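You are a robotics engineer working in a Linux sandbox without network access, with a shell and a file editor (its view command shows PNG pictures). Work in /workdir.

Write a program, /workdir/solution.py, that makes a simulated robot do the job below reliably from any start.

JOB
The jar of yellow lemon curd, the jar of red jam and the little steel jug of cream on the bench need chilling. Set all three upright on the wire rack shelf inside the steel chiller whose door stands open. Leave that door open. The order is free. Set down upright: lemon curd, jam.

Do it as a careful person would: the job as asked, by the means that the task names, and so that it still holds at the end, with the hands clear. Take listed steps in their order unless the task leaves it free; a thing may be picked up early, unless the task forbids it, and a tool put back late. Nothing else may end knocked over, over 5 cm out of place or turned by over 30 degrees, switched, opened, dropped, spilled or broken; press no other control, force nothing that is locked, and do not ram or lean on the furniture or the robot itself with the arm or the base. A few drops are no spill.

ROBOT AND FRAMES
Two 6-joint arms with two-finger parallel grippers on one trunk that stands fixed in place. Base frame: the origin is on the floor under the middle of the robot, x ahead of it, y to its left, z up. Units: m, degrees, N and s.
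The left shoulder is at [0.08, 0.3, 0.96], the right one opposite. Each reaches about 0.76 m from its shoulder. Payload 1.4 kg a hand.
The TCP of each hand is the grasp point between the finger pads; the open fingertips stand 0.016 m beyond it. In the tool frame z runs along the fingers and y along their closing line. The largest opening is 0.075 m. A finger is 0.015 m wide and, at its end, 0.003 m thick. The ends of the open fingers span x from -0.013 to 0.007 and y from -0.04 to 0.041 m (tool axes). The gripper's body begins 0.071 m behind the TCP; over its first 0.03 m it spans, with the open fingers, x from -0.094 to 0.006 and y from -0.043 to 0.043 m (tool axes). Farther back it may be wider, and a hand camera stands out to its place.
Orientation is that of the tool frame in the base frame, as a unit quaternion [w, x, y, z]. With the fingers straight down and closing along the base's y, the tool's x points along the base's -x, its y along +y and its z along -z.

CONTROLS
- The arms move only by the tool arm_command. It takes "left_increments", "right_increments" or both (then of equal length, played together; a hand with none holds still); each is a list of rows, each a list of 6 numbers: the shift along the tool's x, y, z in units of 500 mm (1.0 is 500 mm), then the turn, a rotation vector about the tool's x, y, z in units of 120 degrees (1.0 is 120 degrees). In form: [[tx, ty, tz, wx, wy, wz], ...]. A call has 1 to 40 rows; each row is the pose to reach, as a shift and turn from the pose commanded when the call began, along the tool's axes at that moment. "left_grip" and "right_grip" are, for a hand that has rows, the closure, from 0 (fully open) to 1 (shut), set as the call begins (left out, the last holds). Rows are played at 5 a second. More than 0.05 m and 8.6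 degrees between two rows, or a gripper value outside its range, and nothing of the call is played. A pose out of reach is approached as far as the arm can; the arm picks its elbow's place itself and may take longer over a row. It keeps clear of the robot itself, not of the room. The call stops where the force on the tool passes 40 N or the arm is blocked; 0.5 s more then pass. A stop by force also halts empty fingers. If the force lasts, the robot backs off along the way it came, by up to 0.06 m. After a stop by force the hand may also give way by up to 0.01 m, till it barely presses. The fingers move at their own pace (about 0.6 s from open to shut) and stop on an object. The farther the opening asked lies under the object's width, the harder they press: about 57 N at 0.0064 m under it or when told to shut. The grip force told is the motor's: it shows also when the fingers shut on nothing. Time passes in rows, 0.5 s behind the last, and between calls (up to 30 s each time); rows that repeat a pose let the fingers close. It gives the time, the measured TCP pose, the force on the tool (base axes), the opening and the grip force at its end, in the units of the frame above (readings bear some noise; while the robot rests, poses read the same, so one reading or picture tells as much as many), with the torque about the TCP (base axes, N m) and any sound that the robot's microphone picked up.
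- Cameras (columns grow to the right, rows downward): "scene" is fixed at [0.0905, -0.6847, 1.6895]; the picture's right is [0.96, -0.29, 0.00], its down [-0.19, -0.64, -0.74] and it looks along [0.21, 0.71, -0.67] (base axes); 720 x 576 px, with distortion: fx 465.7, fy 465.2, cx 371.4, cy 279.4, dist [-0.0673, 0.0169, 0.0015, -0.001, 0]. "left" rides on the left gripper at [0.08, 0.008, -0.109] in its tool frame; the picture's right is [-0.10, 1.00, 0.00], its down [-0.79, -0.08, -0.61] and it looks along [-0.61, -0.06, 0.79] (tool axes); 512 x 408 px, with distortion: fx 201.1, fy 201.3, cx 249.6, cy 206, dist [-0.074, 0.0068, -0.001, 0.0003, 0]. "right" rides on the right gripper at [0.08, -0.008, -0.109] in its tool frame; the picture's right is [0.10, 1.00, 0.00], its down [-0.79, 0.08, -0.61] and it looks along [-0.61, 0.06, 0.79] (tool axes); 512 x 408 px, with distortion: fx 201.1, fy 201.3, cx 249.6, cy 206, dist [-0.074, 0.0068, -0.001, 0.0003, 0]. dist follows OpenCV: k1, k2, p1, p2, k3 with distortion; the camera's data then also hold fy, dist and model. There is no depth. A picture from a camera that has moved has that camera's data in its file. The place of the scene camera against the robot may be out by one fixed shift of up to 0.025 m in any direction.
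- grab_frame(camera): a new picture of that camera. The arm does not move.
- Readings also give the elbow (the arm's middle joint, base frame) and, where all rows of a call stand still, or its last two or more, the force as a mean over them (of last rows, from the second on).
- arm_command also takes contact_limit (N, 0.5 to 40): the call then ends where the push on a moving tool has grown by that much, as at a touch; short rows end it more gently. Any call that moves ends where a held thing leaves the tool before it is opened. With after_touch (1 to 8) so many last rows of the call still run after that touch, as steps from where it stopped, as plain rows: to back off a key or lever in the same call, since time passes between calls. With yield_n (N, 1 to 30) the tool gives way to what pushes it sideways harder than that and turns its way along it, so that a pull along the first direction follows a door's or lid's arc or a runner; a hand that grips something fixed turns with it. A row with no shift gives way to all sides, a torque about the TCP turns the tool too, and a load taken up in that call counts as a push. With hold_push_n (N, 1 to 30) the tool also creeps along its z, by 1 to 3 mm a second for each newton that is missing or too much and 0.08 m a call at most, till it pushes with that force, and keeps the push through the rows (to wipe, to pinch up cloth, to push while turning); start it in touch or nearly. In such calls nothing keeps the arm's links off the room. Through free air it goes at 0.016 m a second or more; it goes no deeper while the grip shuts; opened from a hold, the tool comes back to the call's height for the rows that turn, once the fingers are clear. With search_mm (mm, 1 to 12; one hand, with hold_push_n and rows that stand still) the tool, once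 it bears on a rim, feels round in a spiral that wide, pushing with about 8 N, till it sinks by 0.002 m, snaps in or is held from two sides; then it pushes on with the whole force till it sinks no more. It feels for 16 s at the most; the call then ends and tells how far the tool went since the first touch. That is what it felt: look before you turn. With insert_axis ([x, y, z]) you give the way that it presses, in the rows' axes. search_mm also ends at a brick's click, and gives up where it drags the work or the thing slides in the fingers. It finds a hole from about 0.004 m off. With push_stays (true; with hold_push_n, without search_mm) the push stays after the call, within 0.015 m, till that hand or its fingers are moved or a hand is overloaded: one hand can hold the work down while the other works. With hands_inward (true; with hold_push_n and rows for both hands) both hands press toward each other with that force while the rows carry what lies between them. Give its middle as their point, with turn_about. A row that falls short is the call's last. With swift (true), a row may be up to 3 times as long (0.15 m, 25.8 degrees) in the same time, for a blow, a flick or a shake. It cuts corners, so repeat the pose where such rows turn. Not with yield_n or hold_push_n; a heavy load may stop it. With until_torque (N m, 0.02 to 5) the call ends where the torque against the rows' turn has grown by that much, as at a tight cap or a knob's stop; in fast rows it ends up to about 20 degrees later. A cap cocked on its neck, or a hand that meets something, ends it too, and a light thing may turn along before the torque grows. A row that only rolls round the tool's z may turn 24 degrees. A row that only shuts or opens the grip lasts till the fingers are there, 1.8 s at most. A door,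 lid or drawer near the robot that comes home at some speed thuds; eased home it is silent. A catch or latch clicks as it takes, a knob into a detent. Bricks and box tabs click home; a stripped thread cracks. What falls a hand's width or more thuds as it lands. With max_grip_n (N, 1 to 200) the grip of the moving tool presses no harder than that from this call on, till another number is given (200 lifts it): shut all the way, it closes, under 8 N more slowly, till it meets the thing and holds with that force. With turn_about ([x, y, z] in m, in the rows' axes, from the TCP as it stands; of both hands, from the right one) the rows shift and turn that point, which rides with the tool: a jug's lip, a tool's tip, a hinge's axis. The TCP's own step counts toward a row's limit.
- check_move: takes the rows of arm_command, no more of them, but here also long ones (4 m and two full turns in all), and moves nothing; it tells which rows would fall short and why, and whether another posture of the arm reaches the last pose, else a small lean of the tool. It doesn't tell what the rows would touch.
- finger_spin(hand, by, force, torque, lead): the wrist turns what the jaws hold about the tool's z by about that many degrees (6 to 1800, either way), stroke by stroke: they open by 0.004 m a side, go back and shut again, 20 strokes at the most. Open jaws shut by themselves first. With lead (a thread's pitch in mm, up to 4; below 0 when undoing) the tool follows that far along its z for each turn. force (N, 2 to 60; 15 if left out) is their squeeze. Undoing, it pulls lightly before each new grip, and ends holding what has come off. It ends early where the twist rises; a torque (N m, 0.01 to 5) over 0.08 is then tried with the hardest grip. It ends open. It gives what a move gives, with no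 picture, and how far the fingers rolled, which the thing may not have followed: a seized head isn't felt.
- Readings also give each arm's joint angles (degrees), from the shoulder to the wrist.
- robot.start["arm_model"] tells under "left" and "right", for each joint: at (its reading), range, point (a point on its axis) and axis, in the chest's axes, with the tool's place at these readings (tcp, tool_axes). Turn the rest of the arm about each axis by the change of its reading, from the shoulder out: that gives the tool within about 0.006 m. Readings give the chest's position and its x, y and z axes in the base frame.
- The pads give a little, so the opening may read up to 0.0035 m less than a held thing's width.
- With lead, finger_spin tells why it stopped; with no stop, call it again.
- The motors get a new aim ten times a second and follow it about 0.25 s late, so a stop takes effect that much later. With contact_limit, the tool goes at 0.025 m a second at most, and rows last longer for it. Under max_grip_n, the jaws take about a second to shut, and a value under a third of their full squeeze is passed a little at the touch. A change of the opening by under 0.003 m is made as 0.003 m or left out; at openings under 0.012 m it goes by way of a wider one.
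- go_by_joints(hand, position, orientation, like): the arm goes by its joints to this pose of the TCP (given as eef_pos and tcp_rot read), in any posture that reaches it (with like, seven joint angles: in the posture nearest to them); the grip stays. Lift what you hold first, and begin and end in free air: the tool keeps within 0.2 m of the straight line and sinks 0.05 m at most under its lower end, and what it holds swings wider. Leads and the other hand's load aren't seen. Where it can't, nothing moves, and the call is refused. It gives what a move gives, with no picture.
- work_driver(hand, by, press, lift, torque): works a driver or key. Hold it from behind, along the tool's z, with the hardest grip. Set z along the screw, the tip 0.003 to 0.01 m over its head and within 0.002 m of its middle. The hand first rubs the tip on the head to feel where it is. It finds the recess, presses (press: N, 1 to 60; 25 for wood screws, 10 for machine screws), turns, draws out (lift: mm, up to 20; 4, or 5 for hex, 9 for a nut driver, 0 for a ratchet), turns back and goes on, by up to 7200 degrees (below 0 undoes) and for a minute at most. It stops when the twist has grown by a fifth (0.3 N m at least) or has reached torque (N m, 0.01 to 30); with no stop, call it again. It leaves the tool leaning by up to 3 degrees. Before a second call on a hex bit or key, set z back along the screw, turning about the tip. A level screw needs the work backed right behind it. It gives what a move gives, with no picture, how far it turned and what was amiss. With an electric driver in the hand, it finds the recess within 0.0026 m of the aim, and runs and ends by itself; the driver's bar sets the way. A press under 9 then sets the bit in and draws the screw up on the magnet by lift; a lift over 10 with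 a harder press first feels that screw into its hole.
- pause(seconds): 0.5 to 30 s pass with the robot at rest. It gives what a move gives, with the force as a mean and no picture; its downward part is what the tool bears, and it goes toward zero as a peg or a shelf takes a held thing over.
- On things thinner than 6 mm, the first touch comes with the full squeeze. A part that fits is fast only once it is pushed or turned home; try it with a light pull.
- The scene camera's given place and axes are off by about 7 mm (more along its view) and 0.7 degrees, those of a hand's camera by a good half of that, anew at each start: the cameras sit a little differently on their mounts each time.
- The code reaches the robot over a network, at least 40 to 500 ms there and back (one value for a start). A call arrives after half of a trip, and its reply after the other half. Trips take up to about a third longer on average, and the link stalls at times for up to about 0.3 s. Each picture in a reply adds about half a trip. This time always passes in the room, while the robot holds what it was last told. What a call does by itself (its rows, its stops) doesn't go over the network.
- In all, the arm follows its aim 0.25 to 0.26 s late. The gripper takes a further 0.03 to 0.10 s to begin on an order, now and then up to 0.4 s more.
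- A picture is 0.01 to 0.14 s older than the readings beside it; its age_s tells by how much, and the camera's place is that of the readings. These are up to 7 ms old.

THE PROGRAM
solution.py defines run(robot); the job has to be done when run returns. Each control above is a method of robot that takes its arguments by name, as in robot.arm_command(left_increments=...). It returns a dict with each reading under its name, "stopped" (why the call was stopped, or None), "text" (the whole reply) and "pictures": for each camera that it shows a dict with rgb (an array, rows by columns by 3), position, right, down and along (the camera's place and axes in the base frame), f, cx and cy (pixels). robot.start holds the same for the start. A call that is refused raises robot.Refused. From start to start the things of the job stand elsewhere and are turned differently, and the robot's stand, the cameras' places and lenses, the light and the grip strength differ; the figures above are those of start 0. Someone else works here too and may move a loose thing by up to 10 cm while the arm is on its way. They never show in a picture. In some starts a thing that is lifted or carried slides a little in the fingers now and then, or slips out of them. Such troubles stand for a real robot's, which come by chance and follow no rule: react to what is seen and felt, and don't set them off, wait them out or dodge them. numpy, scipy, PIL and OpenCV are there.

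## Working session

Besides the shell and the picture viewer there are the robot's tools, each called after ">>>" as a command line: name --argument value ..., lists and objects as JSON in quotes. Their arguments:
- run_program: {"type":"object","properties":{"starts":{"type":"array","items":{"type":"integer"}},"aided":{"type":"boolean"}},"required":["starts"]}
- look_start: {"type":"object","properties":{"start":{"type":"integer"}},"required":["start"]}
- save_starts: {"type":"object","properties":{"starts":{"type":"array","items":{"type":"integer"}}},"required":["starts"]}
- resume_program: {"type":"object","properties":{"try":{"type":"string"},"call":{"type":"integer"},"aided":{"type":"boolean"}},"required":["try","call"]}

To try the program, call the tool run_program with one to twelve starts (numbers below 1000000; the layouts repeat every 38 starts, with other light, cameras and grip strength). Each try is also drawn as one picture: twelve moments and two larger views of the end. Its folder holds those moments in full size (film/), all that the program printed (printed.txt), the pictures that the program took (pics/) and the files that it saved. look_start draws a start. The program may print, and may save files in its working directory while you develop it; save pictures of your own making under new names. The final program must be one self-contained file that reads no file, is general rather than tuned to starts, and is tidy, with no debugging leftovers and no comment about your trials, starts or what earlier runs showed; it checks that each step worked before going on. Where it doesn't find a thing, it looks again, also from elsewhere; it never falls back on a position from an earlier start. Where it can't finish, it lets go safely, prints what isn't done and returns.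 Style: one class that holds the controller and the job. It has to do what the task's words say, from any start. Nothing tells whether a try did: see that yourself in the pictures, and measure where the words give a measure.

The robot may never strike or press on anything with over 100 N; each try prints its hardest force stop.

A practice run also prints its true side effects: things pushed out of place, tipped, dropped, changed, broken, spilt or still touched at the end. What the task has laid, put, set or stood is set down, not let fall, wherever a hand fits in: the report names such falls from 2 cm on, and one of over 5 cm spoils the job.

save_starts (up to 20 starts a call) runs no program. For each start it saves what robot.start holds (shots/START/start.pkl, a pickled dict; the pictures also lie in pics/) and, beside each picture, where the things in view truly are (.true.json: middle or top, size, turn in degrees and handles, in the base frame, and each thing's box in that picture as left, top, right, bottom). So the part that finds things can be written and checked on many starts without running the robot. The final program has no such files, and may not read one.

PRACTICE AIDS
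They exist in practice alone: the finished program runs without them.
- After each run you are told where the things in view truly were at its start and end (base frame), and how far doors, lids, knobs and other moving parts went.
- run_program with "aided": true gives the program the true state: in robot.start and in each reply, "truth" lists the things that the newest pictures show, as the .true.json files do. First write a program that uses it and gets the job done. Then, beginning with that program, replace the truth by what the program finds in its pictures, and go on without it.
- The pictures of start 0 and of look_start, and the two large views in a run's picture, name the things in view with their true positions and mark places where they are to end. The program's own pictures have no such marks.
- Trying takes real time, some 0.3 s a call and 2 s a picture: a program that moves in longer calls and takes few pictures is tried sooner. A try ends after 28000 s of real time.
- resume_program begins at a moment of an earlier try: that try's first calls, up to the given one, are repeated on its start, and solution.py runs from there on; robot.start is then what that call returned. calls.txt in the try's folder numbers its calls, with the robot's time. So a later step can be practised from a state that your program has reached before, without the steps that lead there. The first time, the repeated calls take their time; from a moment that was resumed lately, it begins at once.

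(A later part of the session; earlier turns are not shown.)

```bash
cd /workdir && ls && wc -l src/*.py dev/*.py && cat build.py && cat src/a_geometry.py
```

```text
ba.pkl
ba.py
ba2.pkl
ba2.py
build.py
core.py
crop.py
detect.py
dev
fitroom.py
hv.py
kin.py
lib.py
m2.py
m3.py
m4.py
m5.py
motion.py
ov.py
pics
runs
sheet.py
shots
solution.py
src
start0
t1.py
t2.py
t3.py
tab.py
vision.py
  194 src/a_geometry.py
  197 src/b_vision.py
  169 src/c_things.py
  554 src/d_job.py
    6 dev/calls.py
   24 dev/ev1.py
   29 dev/ev2.py
   27 dev/ev3.py
  101 dev/exp1_tail.py
   16 dev/exp2.py
   70 dev/exp_base.py
   48 dev/exp_block.py
   49 dev/exp_block2.py
   27 dev/exp_probe.py
   15 dev/logtool.py
   27 dev/planall.py
   13 dev/rebuild.py
   12 dev/run_dev.py
   14 dev/run_truth.py
   21 dev/scenes.py
   18 dev/show.py
    6 dev/showlog.py
   76 dev/tail.py
   12 dev/tail_truth.py
 1725 total
import sys,glob
src=''.join(open(f).read() for f in sorted(glob.glob('/workdir/src/*.py')))
mode=sys.argv[1]
parts={'truth':['tail','tail_truth','run_truth'],'dev':['tail','run_dev'],'final':[]}[mode]
open('/workdir/core.py','w').write(src)
open('/workdir/solution.py','w').write(src+''.join(open(f'/workdir/dev/{p}.py').read() for p in parts))
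"""Sets the lemon curd, the jam and the jug of cream upright on the rack of the open chiller.

Places are kept in the room frame: its origin lies on the floor under the middle of the
chiller's front, x runs into the chiller, y to the left and z up. A pose of a hand is
[x, y, z, heading, pitch, roll]; with all angles zero the fingers point level along x.
"""
from itertools import permutations
from types import SimpleNamespace

import cv2
import numpy as np
from scipy.ndimage import map_coordinates, maximum_filter, maximum_filter1d
from scipy.spatial.transform import Rotation

UP = np.array([0.0, 0.0, 1.0])
RISE = np.array([0.0, 0.0, 1.0, 0.0, 0.0, 0.0])

# The robot.
SIDE = {"left": 1, "right": -1}
OTHER = {"left": "right", "right": "left"}
LEVEL_TOOL = np.array([[0.0, 0, 1], [0, 1, 0], [-1, 0, 0]])
JOINT_LOW = np.array([-145.0, -88, 14, -88, -88, -118])
JOINT_HIGH = np.array([145.0, 118, 175, 88, 88, 118])
UPPER_ARM, FOREARM = 0.264, 0.2522
FULL_OPENING = 0.075
WRIST_EASE = np.array([0.0034, 0.0, 0.0]), Rotation.from_euler("y", 0.8, degrees=True).as_matrix()
PLATE = np.array([[[-0.12, -0.43, 0.0], [0.14, 0.43, 0.9]]])
MAST = np.array([[-0.055, 0.0, 0.035, 1.7]])
SHOULDERS = np.array([[0.06, 0.3, 0.06, 1.0], [0.06, -0.3, 0.06, 1.0]])

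# The furniture, as boxes from corner to corner.
BENCH, BENCH_EDGE, RACK, CEILING = 0.90, -0.13, 1.06, 1.29
FURNITURE = np.array([
    [[-0.133, -2.0, 0.0], [0.6, 0.31, BENCH]],  # bench top
    [[-0.165, -2.0, 0.0], [0.6, 0.31, 0.83]],  # cupboards with their handles
    [[0.0, -0.251, BENCH], [0.44, -0.22, 1.40]],  # chiller: sides, roof, floor, rack, switch, door
    [[0.0, 0.22, BENCH], [0.44, 0.251, 1.40]],
    [[0.0, -0.25, CEILING], [0.44, 0.25, 1.40]],
    [[0.0, -0.25, BENCH], [0.44, 0.25, 0.95]],
    [[0.012, -0.22, 1.052], [0.44, 0.22, RACK]],
    [[-0.02, -0.19, 1.32], [0.0, -0.15, 1.37]],
    [[-0.533, 0.214, 0.92], [-0.033, 0.31, CEILING]],
    [[-2.0, 0.30, 0.0], [0.6, 0.6, 2.0]],  # wall
    [[0.008, -0.84, BENCH], [0.5, -0.331, 1.40]],  # dough prover and its handle
    [[-0.045, -0.81, 1.03], [0.01, -0.75, 1.28]],
])
SLOT_DEPTH, SLOT_SIDES = 0.072, np.array([0.125, 0.0, -0.125])

# The things. A jar is wider than the fingers open, so it is held by its lid. Only a nearly
# level hand fits into the chiller: "pitch" is the hand's pitch there, "pitches" those that
# may be used on the bench. "walls" and "rims" give the outline that a camera sees.
JAR = SimpleNamespace(
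    radius=0.038, height=0.115, grip_height=0.100, grip_short=0.0, grip_width=0.063, grip_slack=0.0025,
    steady_from=0.09, pitch=2, pitches=(2, 6, 20, 45, 75),
    walls=[(0.0325, 0.101, 0.0325, 0.114, 5), (0.0378, 0.01, 0.0378, 0.076, 6)],
    rims=[(0.0325, 0.115, True, 14), (0.0325, 0.099, False, 14), (0.036, 0.001, False, 6)])
JUG = SimpleNamespace(
    radius=0.027, height=0.06, grip_height=0.038, grip_short=0.005, grip_width=0.048, grip_slack=0.005,
    steady_from=0.0, pitch=14, pitches=(11, 17, 28, 35, 45, 60, 85),
    walls=[(0.0265, 0.004, 0.0229, 0.058, 10)],
    rims=[(0.0225, 0.06, True, 12), (0.0265, 0.0, False, 14)])
HANDLE = np.array([(0.027, 0.052), (0.039, 0.0515), (0.0435, 0.043), (0.042, 0.027), (0.036, 0.02), (0.029, 0.0178)])
SHAPES = {"lemon curd": JAR, "jam": JAR, "jug": JUG}
HEADINGS = np.arange(-90.0, 91.0, 6.0)


def turn(axes, degrees):
    return Rotation.from_euler(axes, degrees, degrees=True).as_matrix()


def lattice(*spans):
    return np.stack(np.meshgrid(*spans, indexing="ij"), -1)


def ahead(frame, lead):
    """The place and axes that lie off a frame by the lead, a shift and a turn in the frame's own axes."""
    return frame[0] + frame[1] @ lead[0], frame[1] @ lead[1]


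def tool_axes(poses):
    return turn("ZXY", poses[..., [3, 5, 4]]) @ LEVEL_TOOL


def make_poses(places, heading, pitch):
    """Poses without roll; the arguments are broadcast against each other."""
    return np.stack(np.broadcast_arrays(*np.moveaxis(places, -1, 0), heading, pitch, 0.0), -1)


def backed_off(poses, distance):
    """The poses from which the fingers slide straight onto a thing, or off it."""
    heading, slope = np.radians(poses[..., 3]), np.radians(np.clip(1.3 * (poses[..., 4] - 20), 0, 90))
    way = np.stack([np.cos(slope) * np.cos(heading), np.cos(slope) * np.sin(heading), -np.sin(slope)], -1)
    return poses - distance * np.concatenate([way, 0 * way], -1)


def grip_poses(shape, feet, heading, pitch):
    """The poses in which a hand holds a thing that stands at these feet."""
    return backed_off(make_poses(feet + shape.grip_height * UP, heading, pitch), shape.grip_short)


def foot_under(shape, pose):
    return backed_off(pose, -shape.grip_short)[:3] - shape.grip_height * UP


def path_length(steps):
    return np.maximum(np.linalg.norm(steps[..., :3], axis=-1), np.linalg.norm(steps[..., 3:], axis=-1) / 200)


def subdivide(nodes, step):
    """Poses at most a step apart along the nodes, without the first."""
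    return np.concatenate([np.linspace(a, b, int(path_length(b - a) / step) + 2)[1:] for a, b in zip(nodes, nodes[1:])])


def hand_balls(hand, opening):
    """Balls [x, y, z, radius] in the tool frame that cover the camera on its stalk, and the gripper."""
    side, half = 0.008 * SIDE[hand], opening / 2
    camera = [(x, side, -0.12, 0.01) for x in (0.015, 0.04, 0.062)] + [(0.089, side, -0.121, 0.02)]
    gripper = [(-0.0435, 0, z, 0.032) for z in (-0.105, -0.14, -0.175)]
    gripper += [(x, y, -0.079, 0.014) for x in (-0.008, -0.044, -0.08) for y in (-0.029, 0, 0.029)]
    for sign in (-1, 1):
        gripper += [(-0.002, sign * (half - 0.002), 0.01, 0.006), (-0.004, sign * (half - 0.001), -0.006, 0.008),
                    (-0.008, sign * (half + 0.003), -0.028, 0.012), (-0.034, sign * (half + 0.005), -0.036, 0.011)]
        gripper += [(x, sign * (half + 0.012), -0.057, 0.014) for x in (-0.008, -0.032, -0.056, -0.08)]
    return np.array(camera + gripper)


def load_balls(shape):
    """Balls that cover a held thing, about the point where it is held."""
    ring = [(np.cos(angle), np.sin(angle)) for angle in np.arange(8) * np.pi / 4]
    balls = [(0.025 * x, 0.025 * y, 0.015, 0.015) for x, y in ring] + [(0, 0, shape.height - 0.03, 0.04)]
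    return np.array(balls) - [0, 0, shape.grip_height, 0]


def arm_posture(hand, position, axes):
    """For tool poses in the base frame: how far the arm is from its limits, and balls that cover it."""
    fingers = axes[:, :, 2]
    wrist = position - 0.1666 * fingers - 0.0435 * axes[:, :, 0]
    foot = np.array([0.06, 0.3 * SIDE[hand], 0.96])
    swing = np.arctan2(wrist[:, 1] - foot[1], wrist[:, 0] - foot[0])
    out = np.stack([np.cos(swing), np.sin(swing), 0 * swing], 1)

    def along(angle):
        return np.sin(angle)[:, None] * out + np.cos(angle)[:, None] * UP

    slope = np.arctan2((fingers * out).sum(1), fingers[:, 2]) % (2 * np.pi)
    wag = np.arcsin(np.clip((fingers * np.cross(UP, out)).sum(1), -1, 1))
    wag_axis = along(slope + np.pi / 2)
    roll = np.arctan2((np.cross(wag_axis, axes[:, :, 0]) * fingers).sum(1), (wag_axis * axes[:, :, 0]).sum(1))
    shoulder, bend = foot + 0.02 * out, wrist - 0.0739 * along(slope)
    reach, rise = ((bend - shoulder) * out).sum(1), bend[:, 2] - shoulder[:, 2]
    span = np.hypot(reach, rise)
    fold = np.arccos(np.clip((span ** 2 - UPPER_ARM ** 2 - FOREARM ** 2) / (2 * UPPER_ARM * FOREARM), -1, 1))
    lift = np.arctan2(reach, rise) - np.arctan2(FOREARM * np.sin(fold), UPPER_ARM + FOREARM * np.cos(fold))
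    fold = fold + np.radians(13.76)
    joints = np.degrees(np.stack([swing, lift, fold, slope - lift - fold, wag, roll], 1))
    slack = 0.003 * np.minimum(joints - JOINT_LOW, JOINT_HIGH - joints).min(1)
    slack = np.minimum(slack, 1.5 * (UPPER_ARM + FOREARM - span))
    elbow = shoulder + UPPER_ARM * along(lift)
    knuckle = bend - 0.245 * along(lift + fold)
    centres = [shoulder + t * (elbow - shoulder) for t in (0.3, 0.55, 0.8, 1)]
    centres += [knuckle + t * (bend - knuckle) for t in (0, 0.25, 0.5, 0.75, 1)]
    centres += [wrist - 0.05 * wag_axis, wrist - 0.072 * wag_axis, (wrist + bend) / 2 - 0.04 * wag_axis]
    radii = np.array([0.042, 0.042, 0.047, 0.06, 0.06, 0.042, 0.042, 0.044, 0.046, 0.034, 0.034, 0.03])
    return slack, np.stack(centres, 1), radii


def box_distance(points, boxes):
    """Distance to the nearest box, negative inside it."""
    nearest = np.full(points.shape[:-1], np.inf, np.float32)
    x, y, z = np.moveaxis(points, -1, 0).astype(np.float32)
    for low, high in np.asarray(boxes, np.float32):
        gaps = np.array([np.maximum(a - along, along - b) for along, a, b in zip((x, y, z), low, high)])
        nearest = np.minimum(nearest, np.sqrt((np.maximum(gaps, 0) ** 2).sum(0)) + np.minimum(gaps.max(0), 0))
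    return nearest


def post_distance(points, posts):
    """Distance to the nearest upright cylinder [x, y, radius, top], negative inside it."""
    nearest = np.full(points.shape[:-1], np.inf)
    for x, y, radius, top in posts:
        beside, above = np.hypot(points[..., 0] - x, points[..., 1] - y) - radius, points[..., 2] - top
        outside = np.hypot(np.maximum(beside, 0), np.maximum(above, 0))
        nearest = np.minimum(nearest, outside + np.minimum(np.maximum(beside, above), 0))
    return nearest


def tightness(gaps, margin):
    return (np.maximum(1 - gaps / margin, 0) ** 2).sum(-1)


def handle_risk(angle):
    """How much a handle at this angle from the hand's heading is in the way of the fingers."""
    angle = np.abs((angle + 180) % 360 - 180)
    return np.minimum((angle / 72) ** 6, ((180 - angle) / 52) ** 6)
```

```bash
cd /workdir && cat src/b_vision.py
```

```text
# Fitting a camera to the known edges of the furniture.

STEP, BRIGHT, DARK = 0, 1, 2
SOLIDS = np.array([
    [[0.002, -0.248, 0.922], [0.44, -0.222, 1.398]], [[0.002, 0.222, 0.922], [0.44, 0.248, 1.398]],
    [[0.002, -0.248, 1.292], [0.44, 0.248, 1.398]], [[0.002, -0.248, 0.922], [0.44, 0.248, 0.948]],
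    [[0.012, -0.826, 0.922], [0.5, -0.337, 1.29]], [[0.033, -0.827, 0.922], [0.5, -0.333, 1.397]],
    [[-0.53, 0.217, 0.923], [-0.038, 0.244, 1.286]], [[-0.128, -2.0, 0.0], [0.6, 0.3, 0.897]]])
SWITCHES = {"green": np.array([-0.005, -0.17, 1.346]), "red": np.array([0.025, -0.75, 1.346])}


def line_points(start, end, count, kind=STEP):
    """Rows [point, direction, kind] along a straight edge."""
    start, way = np.array(start, float), np.subtract(end, start)
    return [(*(start + (i + 0.5) / count * way), *(way / np.linalg.norm(way)), kind) for i in range(count)]


def furniture_edges():
    rows = []

    def line(start, end, weight, kind=STEP):
        count = max(2, round(np.linalg.norm(np.subtract(end, start)) * weight / 0.016))
        rows.extend(line_points(start, end, count, kind))

    fronts = [(0.0, -0.25, 0.25, 0.921, 1.40, 1), (0.0, -0.22, 0.22, 0.95, 1.291, 1),  # chiller and its opening
              (-0.002, -0.034, 0.034, 1.3325, 1.3575, 3), (0.028, -0.614, -0.546, 1.3325, 1.3575, 3),  # displays
              (0.03, -0.83, -0.33, 1.293, 1.40, 1),  # prover: panel, door and window
              (0.01, -0.828, -0.332, 0.922, 1.288, 1), (0.01, -0.78, -0.38, 0.96, 1.25, 1)]
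    for x, right, left, low, high, weight in fronts:
        corners = [(x, right, low), (x, left, low), (x, left, high), (x, right, high)]
        for start, end in zip(corners, corners[1:] + corners[:1]):
            line(start, end, weight)
    for x, y in ((0.0, -0.25), (0.0, 0.25), (0.03, -0.33)):  # tops of the cabinets
        line((x, y, 1.40), (x + 0.44, y, 1.40), 0.5)
    for z in (0.922, 1.288):  # open door
        line((-0.035, 0.212, z), (-0.533, 0.212, z), 0.3)
    line((BENCH_EDGE, 0.25, BENCH), (BENCH_EDGE, -1.0, BENCH), 0.7)
    line((0.014, -0.215, 1.0565), (0.014, 0.215, 1.0565), 1, BRIGHT)  # front wire of the rack
    for radius, count in ((0.0745, 24), (0.0495, 16), (0.0245, 8)):  # fan guard
        for angle in np.arange(count) * 2 * np.pi / count:
            cos, sin = np.cos(angle), np.sin(angle)
            rows.append((0.398, radius * cos, 1.18 + radius * sin, 0, -sin, cos, DARK))
    return np.array(rows)


def finger_edges():
    """Edges of the open fingers in the tool frame."""
    lines = [((0.006, 0.0396, 0.015), (0.006, 0.0439, -0.008), 8), ((0.006, 0.0445, -0.012), (0.006, 0.0569, -0.042), 10),
             ((-0.0128, 0.0375, 0.008), (-0.041, 0.0375, -0.035), 12)]
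    return np.array([row for mirror in ([1, 1, 1], [1, -1, 1]) for start, end, count in lines
                     for row in line_points(np.multiply(start, mirror), np.multiply(end, mirror), count)])


EDGES, FINGER_EDGES = furniture_edges(), finger_edges()


def camera_pose(picture):
    left, _, right = np.linalg.svd(np.array([picture["right"], picture["down"], picture["along"]]).T)
    return np.array(picture["position"], float), left @ right


def make_view(picture, position, axes):
    shade = np.log(cv2.GaussianBlur(picture["rgb"].astype(np.float32), (0, 0), 0.7) + 14)
    return SimpleNamespace(
        shade=shade, grey=shade.mean(2), free=np.ones(shade.shape[:2], np.uint8), position=position, axes=axes,
        focal=np.array([picture["f"], picture["fy"]]), centre=np.array([picture["cx"], picture["cy"]]),
        dist=np.array(picture["dist"], float))


def placed_at(view, position, axes):
    return SimpleNamespace(**{**vars(view), "position": position, "axes": axes})


def moved(view, change, pivot):
    """The view shifted by change[:3] and turned about the pivot by change[3:]."""
    spin = Rotation.from_rotvec(change[3:]).as_matrix()
    return placed_at(view, pivot + change[:3] + spin @ (view.position - pivot), spin @ view.axes)


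def project(view, points):
    local = (points - view.position) @ view.axes
    depth = np.maximum(local[..., 2], 1e-3)
    x, y = local[..., 0] / depth, local[..., 1] / depth
    k1, k2, p1, p2, k3 = view.dist
    r2 = np.minimum(x * x + y * y, 5.0)
    gain = 1 + r2 * (k1 + r2 * (k2 + r2 * k3))
    bent = [x * gain + 2 * p1 * x * y + p2 * (r2 + 2 * x * x), y * gain + 2 * p2 * x * y + p1 * (r2 + 2 * y * y)]
    return np.stack(bent, -1) * view.focal + view.centre


def ray(view, pixel):
    matrix = np.array([[view.focal[0], 0, view.centre[0]], [0, view.focal[1], view.centre[1]], [0, 0, 1]])
    flat = cv2.undistortPoints(np.reshape(pixel, (1, 1, 2)).astype(float), matrix, view.dist)
    return view.axes @ np.r_[flat.ravel(), 1]


def lookup(image, pixels, order=0):
    return map_coordinates(image, [pixels[..., 1], pixels[..., 0]], order=order)


def in_sight(view, points):
    """Which points lie in the picture, hidden neither by furniture nor by what is masked."""
    pixels = project(view, points)
    height, width = view.grey.shape
    seen = ((points - view.position) @ view.axes[:, 2] > 0.02) & (pixels.min(-1) > 3)
    seen &= (pixels[..., 0] < width - 4) & (pixels[..., 1] < height - 4) & (lookup(view.free, pixels) > 0)
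    way = (view.position - points)[..., None, :] + 1e-9
    near, far = (SOLIDS[:, 0] - points[..., None, :]) / way, (SOLIDS[:, 1] - points[..., None, :]) / way
    enter, leave = np.minimum(near, far).max(-1), np.maximum(near, far).min(-1)
    return seen & ~((enter < leave) & (leave > 0) & (enter < 1)).any(-1)


def mask(view, corners, border=0):
    """Hides the hull of these points from all that reads the view."""
    corners = corners[(corners - view.position) @ view.axes[:, 2] > 0.02]
    if len(corners) > 2:
        hull = cv2.convexHull(np.clip(project(view, corners), -3000, 3000).round().astype(np.int32))
        view.free = cv2.fillConvexPoly(view.free.copy(), hull, 0)
        if border:
            cv2.polylines(view.free, [hull], True, 0, 2 * border)


def mask_own_hand(view, tcp, axes, opening):
    half = opening / 2
    parts = [[(x, y, z) for x in (-0.094, 0.006) for y in (-0.045, 0.045) for z in (-0.063, -0.09)],
             [(x, y, z) for x in (-0.075, -0.012) for y in (-0.032, 0.032) for z in (-0.09, -0.15)]]
    for sign in (-1, 1):
        parts.append([(x, sign * y, z) for x in (-0.094, 0.006) for y in (half, half + 0.027) for z in (-0.046, -0.07)]
                     + [(x, sign * y, 0.016) for x in (-0.008, 0.006) for y in (half, half + 0.003)])
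    for corners in parts:
        mask(view, tcp + np.array(corners) @ axes.T, 4)


def mask_balls(view, centres, radii):
    depths = (centres - view.position) @ view.axes[:, 2]
    for pixel, radius, depth in zip(project(view, centres), radii, depths):
        if depth > radius and np.abs(pixel).max() < 2000:
            cv2.circle(view.free, pixel.round().astype(int).tolist(), int(view.focal[0] * radius / depth) + 2, 0, -1)


def edge_profiles(view, edges, reach):
    """For each edge point: its pixel, its normal, and the picture's edges along that normal by half pixels."""
    pixels = project(view, edges[:, :3])
    tangent = project(view, edges[:, :3] + 1e-3 * edges[:, 3:6]) - pixels
    tangent /= np.linalg.norm(tangent, axis=1, keepdims=True) + 1e-9
    normal = tangent[:, ::-1] * [-1, 1]
    spots = pixels[:, None] + np.arange(-reach - 3, reach + 3.1, 0.5)[:, None] * normal[:, None]
    spots = np.clip(spots, 3, np.array(view.grey.shape[::-1]) - 4)
    strip = np.mean([lookup(view.grey, spots + slide * tangent[:, None], 1) for slide in (-2.4, -0.8, 0.8, 2.4)], 0)
    middle, before, after = strip[:, 6:-6], strip[:, 1:-11], strip[:, 11:-1]
    kind = edges[:, 6:7]
    answer = np.select([kind == BRIGHT, kind == DARK],
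                       [middle - np.maximum(before, after), np.minimum(before, after) - middle],
                       np.abs(strip[:, 8:-4] - strip[:, 4:-8]))
    answer = np.maximum(answer - 0.02, 0) * lookup(view.free, spots[:, 6:-6])
    return pixels, normal, (answer >= maximum_filter1d(answer, 5, axis=1)) * answer / (answer + 0.06)


def widen(peaks, sigma):
    reach = int(5 * sigma) + 1
    padded = np.pad(peaks, ((0, 0), (reach, reach)))
    wide = np.zeros_like(peaks)
    for shift in range(2 * reach + 1):
        weight = np.exp(-0.5 * ((shift - reach) * 0.5 / sigma) ** 2)
        np.maximum(wide, padded[:, shift:shift + peaks.shape[1]] * weight, out=wide)
    return wide


def register(view, pivot, spread, rng, edges=None):
    """The change of the view that lays the edges best on the picture, how well they match, and their number.

    The spread tells how far the view may be off. Without edges, those of the furniture in sight are used.
    """
    change = np.zeros(6)
    for reach, blurs, scale in ((40, (6, 4, 3, 2, 1.5), 1.0), (14, (2, 1.5, 1.2), 0.25), (6, (1.0, 0.8, 0.8), 0.08)):
        now, coarse = moved(view, change, pivot), scale == 1
        seen = EDGES[in_sight(now, EDGES[:, :3])] if edges is None else edges
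        if len(seen) < 30:
            return np.zeros(6), 0.0, 0
        pixels, normal, peaks = edge_profiles(now, seen, reach)
        nudged = [project(moved(view, change + 1e-4 * unit, pivot), seen[:, :3]) for unit in np.eye(6)]
        slope = ((np.array(nudged) - pixels) * normal).sum(-1) / 1e-4
        tries = rng.normal(size=(4000 if coarse else 1000, 6)) * spread * scale
        tries[0] = 0
        for blur in blurs:
            wide = widen(peaks, blur)
            wide -= wide.mean(1, keepdims=True) * coarse
            index = np.clip(np.rint(2 * (tries @ slope + reach)).astype(int), 0, wide.shape[1] - 1)
            score = wide[np.arange(len(seen)), index].sum(1) - (((change + tries) / spread) ** 2).sum(1)
            best = tries[np.argsort(-score)[:40 if coarse else 10]]
            firmness = np.diag((0.4 * spread) ** -2) + slope @ slope.T / len(seen) / (0.35 * blur) ** 2
            scatter = rng.normal(size=(len(best) * 50, 6)) @ np.linalg.cholesky(np.linalg.inv(firmness)).T
            tries = np.concatenate([best, np.repeat(best, 50, 0) + scatter])
        change = change + best[0]
    return change, score.max() / len(seen), len(seen)
```

```bash
cd /workdir && cat src/c_things.py
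```

```text
# Finding the chiller and the things.

BINS = 12
SURE = 0.15
HANDLE_TURNS = np.arange(0.0, 360.0, 6.0)


def ramp(value, low, high):
    return np.clip((value - low) / (high - low), 0, 1)


def add_features(view):
    """Adds to the view its edges by direction, sharp and widened, and its maps of colours."""
    y, x = np.mgrid[-5:6, -5:6]
    answers = []
    for angle in np.arange(BINS) * np.pi / BINS:
        along, across = x * np.cos(angle) + y * np.sin(angle), y * np.cos(angle) - x * np.sin(angle)
        kernel = across * np.exp(-0.5 * (across / 0.8) ** 2 - 0.5 * (along / 1.8) ** 2)
        slopes = cv2.filter2D(view.shade, -1, 2 * kernel / np.abs(kernel).sum())
        answers.append(np.sqrt((slopes ** 2).mean(2)))
    answers = np.array(answers)
    answers = np.maximum(answers - 1.3 * np.roll(answers, BINS // 2, 0) - 0.012, 0)
    view.sharp = np.sqrt(answers / (answers + 0.25))
    wide = [cv2.GaussianBlur(cv2.dilate(layer, np.ones((3, 3))), (0, 0), 0.8) for layer in answers / (answers + 0.05)]
    view.wide = np.array([layer - cv2.blur(layer, (21, 21)) for layer in wide])
    red, green, blue = view.shade.transpose(2, 0, 1)
    ruddy, warm = red - green, green - blue
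    ruddy, warm = ruddy - np.median(ruddy), warm - np.median(warm)
    view.gold = ramp(warm, 0.15, 0.4) * ramp(ruddy, 0.0, 0.08) * ramp(ruddy, 0.55, 0.4)
    view.red = ramp(ruddy, 0.25, 0.5) * ramp(warm, 0.3, 0.1)
    view.green = ramp(ruddy, -0.25, -0.5)
    view.yellow = ramp(warm, 0.3, 0.6) * ramp(ruddy, 0.2, 0.1)
    return view


def edge_answer(view, layers, points, tangents, order=0):
    """How strongly the picture shows edges of these directions at these points."""
    pixels = project(view, points)
    heading = project(view, points + 1e-3 * tangents) - pixels
    bins = np.rint(np.arctan2(heading[..., 1], heading[..., 0]) / np.pi * BINS) % BINS
    return map_coordinates(layers, [bins, pixels[..., 1], pixels[..., 0]], order=order) * lookup(view.free, pixels)


def find_chiller(picture, rng):
    """The axes and origin of the room in the base frame and the picture's view in the room, or None."""
    position, axes = camera_pose(picture)
    view = add_features(make_view(picture, position, axes))
    edges = EDGES[EDGES[:, 6] == STEP]
    guesses = []
    for colour, switch in SWITCHES.items():
        _, _, stats, centres = cv2.connectedComponentsWithStats((getattr(view, colour) > 0.9).astype(np.uint8))
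        for area, pixel in zip(stats[1:, 4], centres[1:]):
            way = ray(view, pixel)
            for drop in np.arange(-0.03, 0.031, 0.01):
                distance = (switch[2] + drop - position[2]) / way[2]
                if not (distance > 0.1 and 1e-4 < area * (distance / view.focal[0]) ** 2 < 1.2e-3):
                    continue
                for spin in turn("z", np.arange(-90, 90, 2.0)[:, None]):
                    guess = placed_at(view, switch - spin @ (distance * way), spin @ axes)
                    if guess.position[0] < 0.15:
                        guesses.append((edge_answer(guess, view.wide, edges[:, :3], edges[:, 3:6]).sum(), guess))
    fits = []
    for _, guess in sorted(guesses, key=lambda pair: -pair[0])[:4]:
        change, match, count = register(guess, SWITCHES["green"], np.array([0.015] * 3 + [0.012, 0.012, 0.025]), rng)
        if match > 0.25:
            fits.append((match * count, moved(guess, change, SWITCHES["green"])))
    if not fits:
        return None
    view = max(fits, key=lambda pair: pair[0])[1]
    spin = axes @ view.axes.T
    room = turn("z", np.degrees(np.arctan2(spin[1, 0] - spin[0, 1], spin[0, 0] + spin[1, 1])))
    return room, (position - room @ view.position) * [1, 1, 0], view


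def around(view, feet, radius, height, angle):
    """Points on upright circles about the feet, at angles from the side that faces the camera."""
    to_camera = view.position - feet
    angle = np.arctan2(to_camera[:, 1], to_camera[:, 0])[:, None] + angle
    outward = np.stack([np.cos(angle), np.sin(angle), 0 * angle], -1)
    return feet[:, None] + np.reshape(radius, (-1, 1)) * outward + np.reshape(height, (-1, 1)) * UP, outward


def outline(view, shape, feet):
    """Points and directions of the edges that an upright thing shows if it stands at these feet."""
    distance = np.linalg.norm((view.position - feet)[:, :2], axis=1, keepdims=True)
    points, tangents = [], []
    for r0, z0, r1, z1, count in shape.walls:
        radius = np.linspace(r0, r1, count)
        for side in (-1, 1):
            grazing = side * np.arccos(np.minimum(radius / distance, 1))
            wall, outward = around(view, feet, radius, np.linspace(z0, z1, count), grazing)
            points.append(wall)
            tangents.append(UP + outward * (r1 - r0) / (z1 - z0))
    for radius, height, is_top, count in shape.rims:
        angle = np.linspace(-1.25, 1.25, count)
        if is_top and view.position[2] > feet[:, 2].mean() + height + 0.01:
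            angle = np.r_[angle, angle + np.pi]
        rim, outward = around(view, feet, radius, height, angle)
        points.append(rim)
        tangents.append(np.cross(UP, outward))
    return np.concatenate(points, 1), np.concatenate(tangents, 1)


def likeness(view, name, feet):
    """For each foot, how much the view speaks for the named thing standing there (or, below 0, against it)."""
    shape = SHAPES[name]
    points, tangents = outline(view, shape, feet)
    seen = np.repeat(in_sight(view, points[:, ::2]), 2, 1)
    score = (edge_answer(view, view.wide, points, tangents) * seen).mean(1)
    height, angle = lattice(np.linspace(0.01, 0.055, 5), np.linspace(-0.9, 0.9, 5)).reshape(-1, 2).T
    body, outward = around(view, feet, shape.radius - 0.003, height, angle)
    if shape is JUG:  # bright steel shows upright streaks, and nothing across them
        upright = edge_answer(view, view.sharp, body, UP).mean(1)
        across = edge_answer(view, view.sharp, body, np.cross(UP, outward)).mean(1)
        return score + (0.45 * upright - 0.3 * across - 0.22) * seen.mean(1)
    lid = around(view, feet, 0.0325, 0.103 + height / 6, angle)[0]
    filling = view.red if name == "jam" else np.maximum(view.yellow, view.green)
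    colour = np.sqrt(lookup(view.gold, project(view, lid)).mean(1) * lookup(filling, project(view, body)).mean(1))
    return score + (0.6 * colour - 0.36) * seen.mean(1)


def search(views, name, level, low, high):
    """The feet on this level, between two values of y, where the thing has room, and what the views say of each."""
    depths = np.arange(-0.12, 0.1, 0.003) if level == BENCH else np.arange(0.025, 0.2, 0.003)
    feet = lattice(depths, np.arange(low, high, 0.003), [level])[:, :, 0]
    roomy = box_distance(feet + 0.045 * UP, FURNITURE) > SHAPES[name].radius - 0.01
    total = 0
    for view in views:
        score = np.full(roomy.shape, -1.0)
        score[roomy] = likeness(view, name, feet[roomy])
        total = total + 0.4 * score + 0.6 * maximum_filter(score, 5)
    return feet[roomy], total[roomy]


def sharpen(view, shape, foot, reach, lowest=0.0):
    """The foot near this one whose outline, from the lowest height on, lies best on the view's edges."""
    toward = (foot - view.position) * [1, 1, 0] / np.linalg.norm((foot - view.position)[:2])
    axes = np.array([toward, np.cross(UP, toward), UP]) * np.reshape(reach, (3, 1))
    best = np.zeros(3)
    for layers, size in ((view.wide, 1.0), (view.sharp, 0.35), (view.sharp, 0.1)):
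        steps = best + lattice(*[np.linspace(-size, size, 11)] * 3).reshape(-1, 3)
        points, tangents = outline(view, shape, foot + steps @ axes)
        middle = points[len(points) // 2]
        used = in_sight(view, middle) & (middle[:, 2] > foot[2] + best @ axes[:, 2] + lowest - 1e-3)
        score = edge_answer(view, layers, points[:, used], tangents[:, used], 1).sum(1) / max(used.sum(), 25)
        best = steps[np.argmax(score - 0.03 * (steps ** 2).sum(1))]
    return foot + best @ axes


def handle_votes(view, foot):
    """For each of HANDLE_TURNS, how much the view speaks for the jug's handle pointing that way."""
    outward = turn("z", HANDLE_TURNS[:, None])[:, None, :, 0]
    bends = foot + HANDLE[:, :1] * outward + HANDLE[:, 1:] * UP
    tangents = np.repeat(np.diff(bends, axis=1), 2, 1)
    points = np.repeat(bends[:, :-1], 2, 1) + np.tile([[0.25], [0.75]], (len(HANDLE) - 1, 1)) * tangents
    to_camera = (view.position - points) / np.linalg.norm(view.position - points, axis=-1, keepdims=True)
    sight = points + np.arange(0, 0.08, 0.008)[:, None, None, None] * to_camera
    behind = post_distance(sight, [(*foot[:2], 0.025, foot[2] + JUG.height)]).min(0) < 0
    answer = edge_answer(view, view.wide, points, tangents * 100) - 0.1
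    return (answer * (in_sight(view, points) & ~behind)).mean(1)


def hide(view, shape, foot):
    """Masks a thing in the view."""
    ring = around(view, foot[None], 1.0, 0.0, np.arange(12) * np.pi / 6)[1][0]
    levels = [(radius, z) for r0, z0, r1, z1, _ in shape.walls for radius, z in ((r0, z0), (r1, z1))]
    mask(view, np.concatenate([foot + radius * ring + z * UP for radius, z in levels + [(shape.radius, 0)]]), 1)
```

```bash
cd /workdir && sed -n 1,290p src/d_job.py
```

```text
class Trouble(Exception):
    """A step has not worked."""


class ChillerJob:
    """The controller of both arms, and the job."""

    def __init__(self, robot):
        self.robot, self.state = robot, robot.start
        self.rng = np.random.default_rng(0)
        self.axes, self.origin = np.eye(3), np.zeros(3)
        self.aim = {hand: self.reading(hand) for hand in SIDE}
        self.eased = {hand: False for hand in SIDE}
        self.bias = {hand: (np.zeros(3), np.eye(3)) for hand in SIDE}
        self.things = [SimpleNamespace(name=name, shape=shape, foot=None, handle=0.0, votes=0.0, done=False, tries=0)
                       for name, shape in SHAPES.items()]
        self.mount, self.rest = {}, {}
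        self.scene = self.clear_to = self.busy = self.held = None

    # Where the hands are.

    def reading(self, hand):
        """The tool's place and axes in the base frame, as the motors tell them."""
        axes = Rotation.from_quat(np.roll(self.state[hand + "_tcp_rot"], -1)).as_matrix()
        return np.array(self.state[hand + "_eef_pos"]), axes

    def tool(self, hand):
        """The tool's place and axes in the room, put right by what its camera last saw."""
        (position, axes), (shift, twist) = self.reading(hand), self.bias[hand]
        return (position - self.origin) @ self.axes + shift, self.axes.T @ axes @ twist

    def pose(self, hand):
        position, axes = self.tool(hand)
        return np.r_[position, Rotation.from_matrix(axes @ LEVEL_TOOL.T).as_euler("ZXY", degrees=True)[[0, 2, 1]]]

    def as_read(self, hand, poses):
        """What the readings are when the tool truly has these poses."""
        shift, twist = self.bias[hand]
        return (poses[..., :3] - shift) @ self.axes.T + self.origin, self.axes @ tool_axes(poses) @ twist.T

    def opening(self, hand):
        return self.state[hand + "_gripper_width"]

    # Room to move.

    def body(self, hand, poses, load=None):
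        """The arm's slack to its limits, and balls in the room that cover arm, hand and load."""
        slack, centres, radii = arm_posture(hand, *self.as_read(hand, poses))
        balls = hand_balls(hand, load.shape.grip_width if load else FULL_OPENING)
        parts = [(centres - self.origin) @ self.axes + self.bias[hand][0],
                 poses[:, None, :3] + balls[:, :3] @ tool_axes(poses).transpose(0, 2, 1)]
        radii = np.r_[radii, balls[:, 3]]
        if load:
            balls = load_balls(load.shape)
            parts.append(poses[:, None, :3] + balls[:, :3])
            radii = np.r_[radii, balls[:, 3]]
        return slack, np.concatenate(parts, 1), radii

    def obstacles(self, without=None, wary=False):
        """Boxes and posts to keep off. The bench counts as laden where it isn't known to be clear, or all over."""
        laden = [[[BENCH_EDGE, -2.0, BENCH], [0.0, 0.2, 1.02]]] if wary or self.clear_to is None else []
        if self.clear_to is not None:
            laden += [[[BENCH_EDGE, -2.0, BENCH], [0.0, self.clear_to, 0.937]],
                      [[BENCH_EDGE, -2.0, BENCH], [0.1, self.clear_to - 0.25, 1.04]]]
        posts = [(*thing.foot[:2], 0.042, thing.foot[2] + thing.shape.height)
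                 for thing in self.things if thing.foot is not None and thing is not without]
        return np.concatenate([FURNITURE, laden]), posts

    def gaps(self, hand, poses, obstacles, load=None):
        """For each pose, the room left to the joints, the arm, the camera, the gripper and the load."""
        slack, centres, radii = self.body(hand, poses.reshape(-1, 6), load)
        in_base = centres @ self.axes.T + self.origin
        gap = np.minimum(box_distance(centres, obstacles[0]), post_distance(centres, obstacles[1]))
        gap = np.minimum(gap, post_distance(in_base, MAST))
        gap[:, 3:] = np.minimum(gap[:, 3:], box_distance(in_base[:, 3:], PLATE))
        gap[:, 8:] = np.minimum(gap[:, 8:], post_distance(in_base[:, 8:], SHOULDERS))
        _, theirs, sizes = self.body(OTHER[hand], self.pose(OTHER[hand])[None])
        for centre, size in zip(theirs[0, ::3], sizes[::3]):
            gap[:, ::2] = np.minimum(gap[:, ::2], np.linalg.norm(centres[:, ::2] - centre, axis=-1) - size - 0.03)
        parts = np.minimum.reduceat(gap - radii, [0, 12, 16, 44] if load else [0, 12, 16], axis=1)
        return np.c_[slack, parts].reshape(*poses.shape[:-1], -1)

    def lane_risk(self, hand, poses, obstacles, lane):
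        """A cost for each pose that grows steeply as its lane of (back, up) steps runs out of room."""
        steps = np.stack([backed_off(poses, back) + up * RISE for back, up in lane])
        return (np.maximum(1 - self.gaps(hand, steps, obstacles).min(0) / 0.035, 0) ** 4).sum(-1)

    def route(self, hand, goal, wary=False):
        """Poses that lead to the goal with room to spare. A load stays upright, low and over the bench."""
        start, obstacles = self.pose(hand), self.obstacles(self.held, wary)
        low, high = np.minimum(start, goal), np.maximum(start, goal)
        if self.held:
            margin, freedom = 0.03, np.array([0.3, 1, 1, 300, 0, 0])
            low, high = low - [0.02, 0.05, 0, 20, 0, 0], np.maximum(high + [0.02, 0.05, 0, 20, 0, 0], low + 0.15 * RISE)
        else:
            margin, freedom, low, high = 0.045, np.array([1, 1, 1, 300, 300, 0]), -np.inf, np.inf

        def judge(vias, count):
            ends = [np.broadcast_to(end, (len(vias), 1, 6)) for end in (start, goal)]
            nodes = np.concatenate([ends[0], vias, ends[1]], 1)
            share = ((np.arange(count) + 0.5) / count)[:, None]
            poses = nodes[:, :-1, None] * (1 - share) + nodes[:, 1:, None] * share
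            gaps = self.gaps(hand, poses, obstacles, self.held)
            short = tightness(gaps, margin)
            cost = (path_length(np.diff(nodes, axis=1)) * (1 + 30 * short.mean(-1))).sum(1) + short.max((1, 2))
            return cost, gaps.min((1, 2, 3))

        least = min(0.008, self.gaps(hand, np.array([start, goal]), obstacles, self.held).min() - 0.004)
        for reach in (0.1, 0.15, 0.2, 0.25):
            best = np.linspace(start, goal, 4)[1:3]
            if judge(best[None], 14)[1][0] < margin:
                for spread in reach * np.array([1, 1, 0.7, 0.7, 0.4, 0.3, 0.2, 0.1]):
                    vias = best + spread * freedom * self.rng.normal(size=(50, 2, 6)) * self.rng.random((50, 2, 1))
                    vias = np.r_[best[None], np.clip(vias, low, high)]
                    best = vias[np.argmin(judge(vias, 8)[0])]
            if judge(best[None], 25)[1][0] > least:
                return [*best, goal]
        if wary:
            return self.route(hand, goal)
        raise Trouble(f"there is no free way for the {hand} arm")

    # Moving.

    def lead(self, hand):
        """How far the command lies ahead of the reading, in the tool's axes: the soft joints sag and stick."""
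        (position, axes), (aim, aim_axes) = self.reading(hand), self.aim[hand]
        if self.eased[hand]:
            aim_axes = aim_axes @ WRIST_EASE[1].T
            aim = aim - aim_axes @ WRIST_EASE[0]
        return (aim - position) @ axes, axes.T @ aim_axes

    def send(self, hand, poses, lead):
        """Plays one call through these poses, commanding each with the given lead.

        Under the weight of a jar the last row eases the wrist, so that its motor doesn't stay stalled.
        """
        plain = self.as_read(hand, poses)
        positions, axes = ahead(plain, lead)
        ease = bool(self.held) and self.held.shape is JAR
        if ease:
            position, last_axes = ahead((positions[-1], axes[-1]), WRIST_EASE)
            positions, axes = np.r_[positions, [position]], np.r_[axes, [last_axes]]
        aim, aim_axes = self.aim[hand]
        turns = Rotation.from_matrix(aim_axes.T @ axes).as_rotvec(degrees=True)
        nodes = np.r_[np.zeros((1, 6)), np.c_[(positions - aim) @ aim_axes, turns]]
        rows = subdivide(nodes, 0.035) / ([0.5] * 3 + [120] * 3)
        self.state = self.robot.arm_command(**{hand + "_increments": rows.tolist()})
        self.aim[hand], self.eased[hand] = (positions[-1], axes[-1]), ease
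        stopped = self.state["stopped"]
        if stopped:
            self.aim[hand], self.eased[hand] = self.reading(hand), False
        elif "out of reach" in self.state["text"]:
            self.aim[hand], self.eased[hand] = ahead(self.reading(hand), lead), False
        if self.held and abs(self.opening(hand) - self.held.shape.grip_width) > 0.012:
            thing, self.held = self.held, None
            raise Trouble(f"the {thing.name} slipped out of the fingers")
        if stopped and ease and "blocked" in stopped:
            self.aim[hand] = plain[0][-1], plain[1][-1]
            self.held.stalls += 1
            stopped = self.held.stalls > 3 and stopped
        if stopped:
            raise Trouble(f"the {hand} arm was {stopped}")

    def follow(self, hand, nodes, step=0.025, rows=5):
        """Goes through the nodes, and after every few rows takes out the error that the readings show."""
        last = self.pose(hand)
        path = subdivide([last, *nodes], step)
        for part in np.array_split(path, -(-len(path) // rows)):
            fading = np.linspace(1, 0, len(part) + 1)[1:, None]
            self.send(hand, part + (self.pose(hand) - last) * fading, self.lead(hand))
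            last = part[-1]
            if np.linalg.norm(self.lead(hand)[0]) > (0.11 if self.held else 0.045):
                raise Trouble(f"something is in the way of the {hand} arm")

    def settle(self, hand, goal, tolerance=0.003, tries=6):
        """Corrects until the tool is at the goal; along the fingers' closing line it is twice as strict."""
        for _ in range(tries):
            error = self.pose(hand) - goal
            sideways = error[:3] @ tool_axes(goal)[:, 1]
            if max(np.abs(error[:3]).max(), 2 * abs(sideways), np.abs(error[3:]).max() / 400) < tolerance:
                return
            self.follow(hand, [goal], 0.01)

    def creep(self, hand, goal):
        self.follow(hand, [goal], 0.006, 3)
        self.settle(hand, goal)

    def travel(self, hand, goal, wary=False):
        self.follow(hand, self.route(hand, goal, wary), 0.015 if self.held else 0.025, 4)
        self.settle(hand, goal, 0.008)

    def step_clear(self, hand):
        """Makes the small move that gives the empty hand and its arm the most room."""
        steps = self.rng.uniform([-0.08, -0.04, -0.03, -15, -25, 0], [0.01, 0.04, 0.06, 15, 5, 0], (600, 6))
        poses = self.pose(hand) + np.linspace(0.15, 1, 5)[:, None, None] * steps
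        cost = tightness(self.gaps(hand, poses, self.obstacles(wary=True)), 0.035) ** 2
        self.follow(hand, [poses[-1, np.argmin(cost.mean(0) + 0.1 * path_length(steps))]], 0.012, 3)

    def park(self, hand):
        self.travel(hand, self.rest[hand], wary=True)

    def grip(self, hand, closure):
        self.state = self.robot.arm_command(**{hand + "_increments": [[0.0] * 6] * 4, hand + "_grip": closure})
        if self.state["stopped"]:
            self.aim[hand], self.eased[hand] = self.reading(hand), False

    # Looking.

    def calibrate(self, hand):
        """Finds from the open fingers in the picture where the camera truly sits on the hand."""
        picture = self.robot.start["pictures"][hand]
        (position, axes), (tcp, tool) = camera_pose(picture), self.reading(hand)
        view = make_view(picture, (position - tcp) @ tool, tool.T @ axes)
        change, match, _ = register(view, np.zeros(3), np.full(6, 0.003), self.rng, FINGER_EDGES)
        self.mount[hand] = view.position + change[:3] * (match > 0.2), view.axes

    def picture(self, camera):
        return self.robot.grab_frame(camera=camera)["pictures"][camera]

    def mask_arm(self, view, hand):
        _, centres, radii = self.body(hand, self.pose(hand)[None])
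        mask_balls(view, centres[0], radii)

    def look(self, hand, spread=(0.005, 0.02)):
        """A view of the hand's camera, fitted to the furniture; the fit also corrects the hand's pose."""
        tool = tcp, axes = self.tool(hand)
        view = make_view(self.picture(hand), *ahead(tool, self.mount[hand]))
        mask_own_hand(view, tcp, axes, self.opening(hand))
        self.mask_arm(view, OTHER[hand])
        bare = placed_at(view, view.position, view.axes)
        for thing in self.things:
            if thing.foot is not None:
                hide(bare, thing.shape, foot_under(thing.shape, self.pose(hand)) if thing is self.held else thing.foot)
        change, match, count = register(bare, tcp, np.repeat(spread, 3), self.rng)
        view.fitted = match > 0.3 and count > 60
        if view.fitted:
            shift, twist = self.bias[hand]
            self.bias[hand] = shift + change[:3], twist @ Rotation.from_rotvec(change[3:] @ axes).as_matrix()
            view = moved(view, change, tcp)
        return add_features(view)

    def look_from_above(self):
        view = make_view(self.picture("scene"), self.scene.position, self.scene.axes)
        for hand in SIDE:
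            self.mask_arm(view, hand)
        view.fitted = True
        return add_features(view)

    def find_room(self):
        """Finds the chiller. Should an arm hide it, both hands are drawn in a little and it is looked for again."""
        found = find_chiller(self.robot.start["pictures"]["scene"], self.rng)
        for _ in range(3):
            if found is None:
                for hand in SIDE:
                    self.follow(hand, [self.pose(hand) - [0.01, 0, 0, 0, 12, 0]], 0.015)
                found = find_chiller(self.picture("scene"), self.rng)
        if found is None:
            raise Trouble("the chiller is not in sight")
        self.axes, self.origin, self.scene = found

    def locate(self, views, thing):
        """Looks for the thing about its last place, or else everywhere. A thing that is hidden keeps its place."""
        if thing.foot is not None:
            level = RACK if thing.done else BENCH
            feet, scores = search(views, thing.name, level, thing.foot[1] - 0.13, thing.foot[1] + 0.13)
            near = np.linalg.norm((feet - thing.foot)[:, :2], axis=1) < 0.015
            here = scores[near].max(initial=-1)
            if here > max(scores.max() - 0.08, 0.06):
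                thing.foot = feet[near][np.argmax(scores[near])]
                return
            if here > -0.05 and scores.max() < SURE:
                return
        found = search(views, thing.name, BENCH, -0.9, 0.2), search(views, thing.name, RACK, -0.2, 0.2)
        feet, scores = map(np.concatenate, zip(*found))
        thing.foot, thing.votes = feet[np.argmax(scores)] if scores.max() > SURE else None, 0.0
        thing.done = thing.foot is not None and thing.foot[2] == RACK

    def survey(self, spread=(0.005, 0.02)):
        """Finds all things anew with all three cameras."""
        views = [view for view in [self.look(hand, spread) for hand in SIDE] if view.fitted] + [self.look_from_above()]
        for thing in self.things:
            self.locate(views, thing)
            if thing.foot is None:
                continue
            if not thing.done:
                self.clear_to = min(thing.foot[1] - 0.05, self.clear_to or 0.0)
            for view in views:
                if thing.shape is JAR:
```

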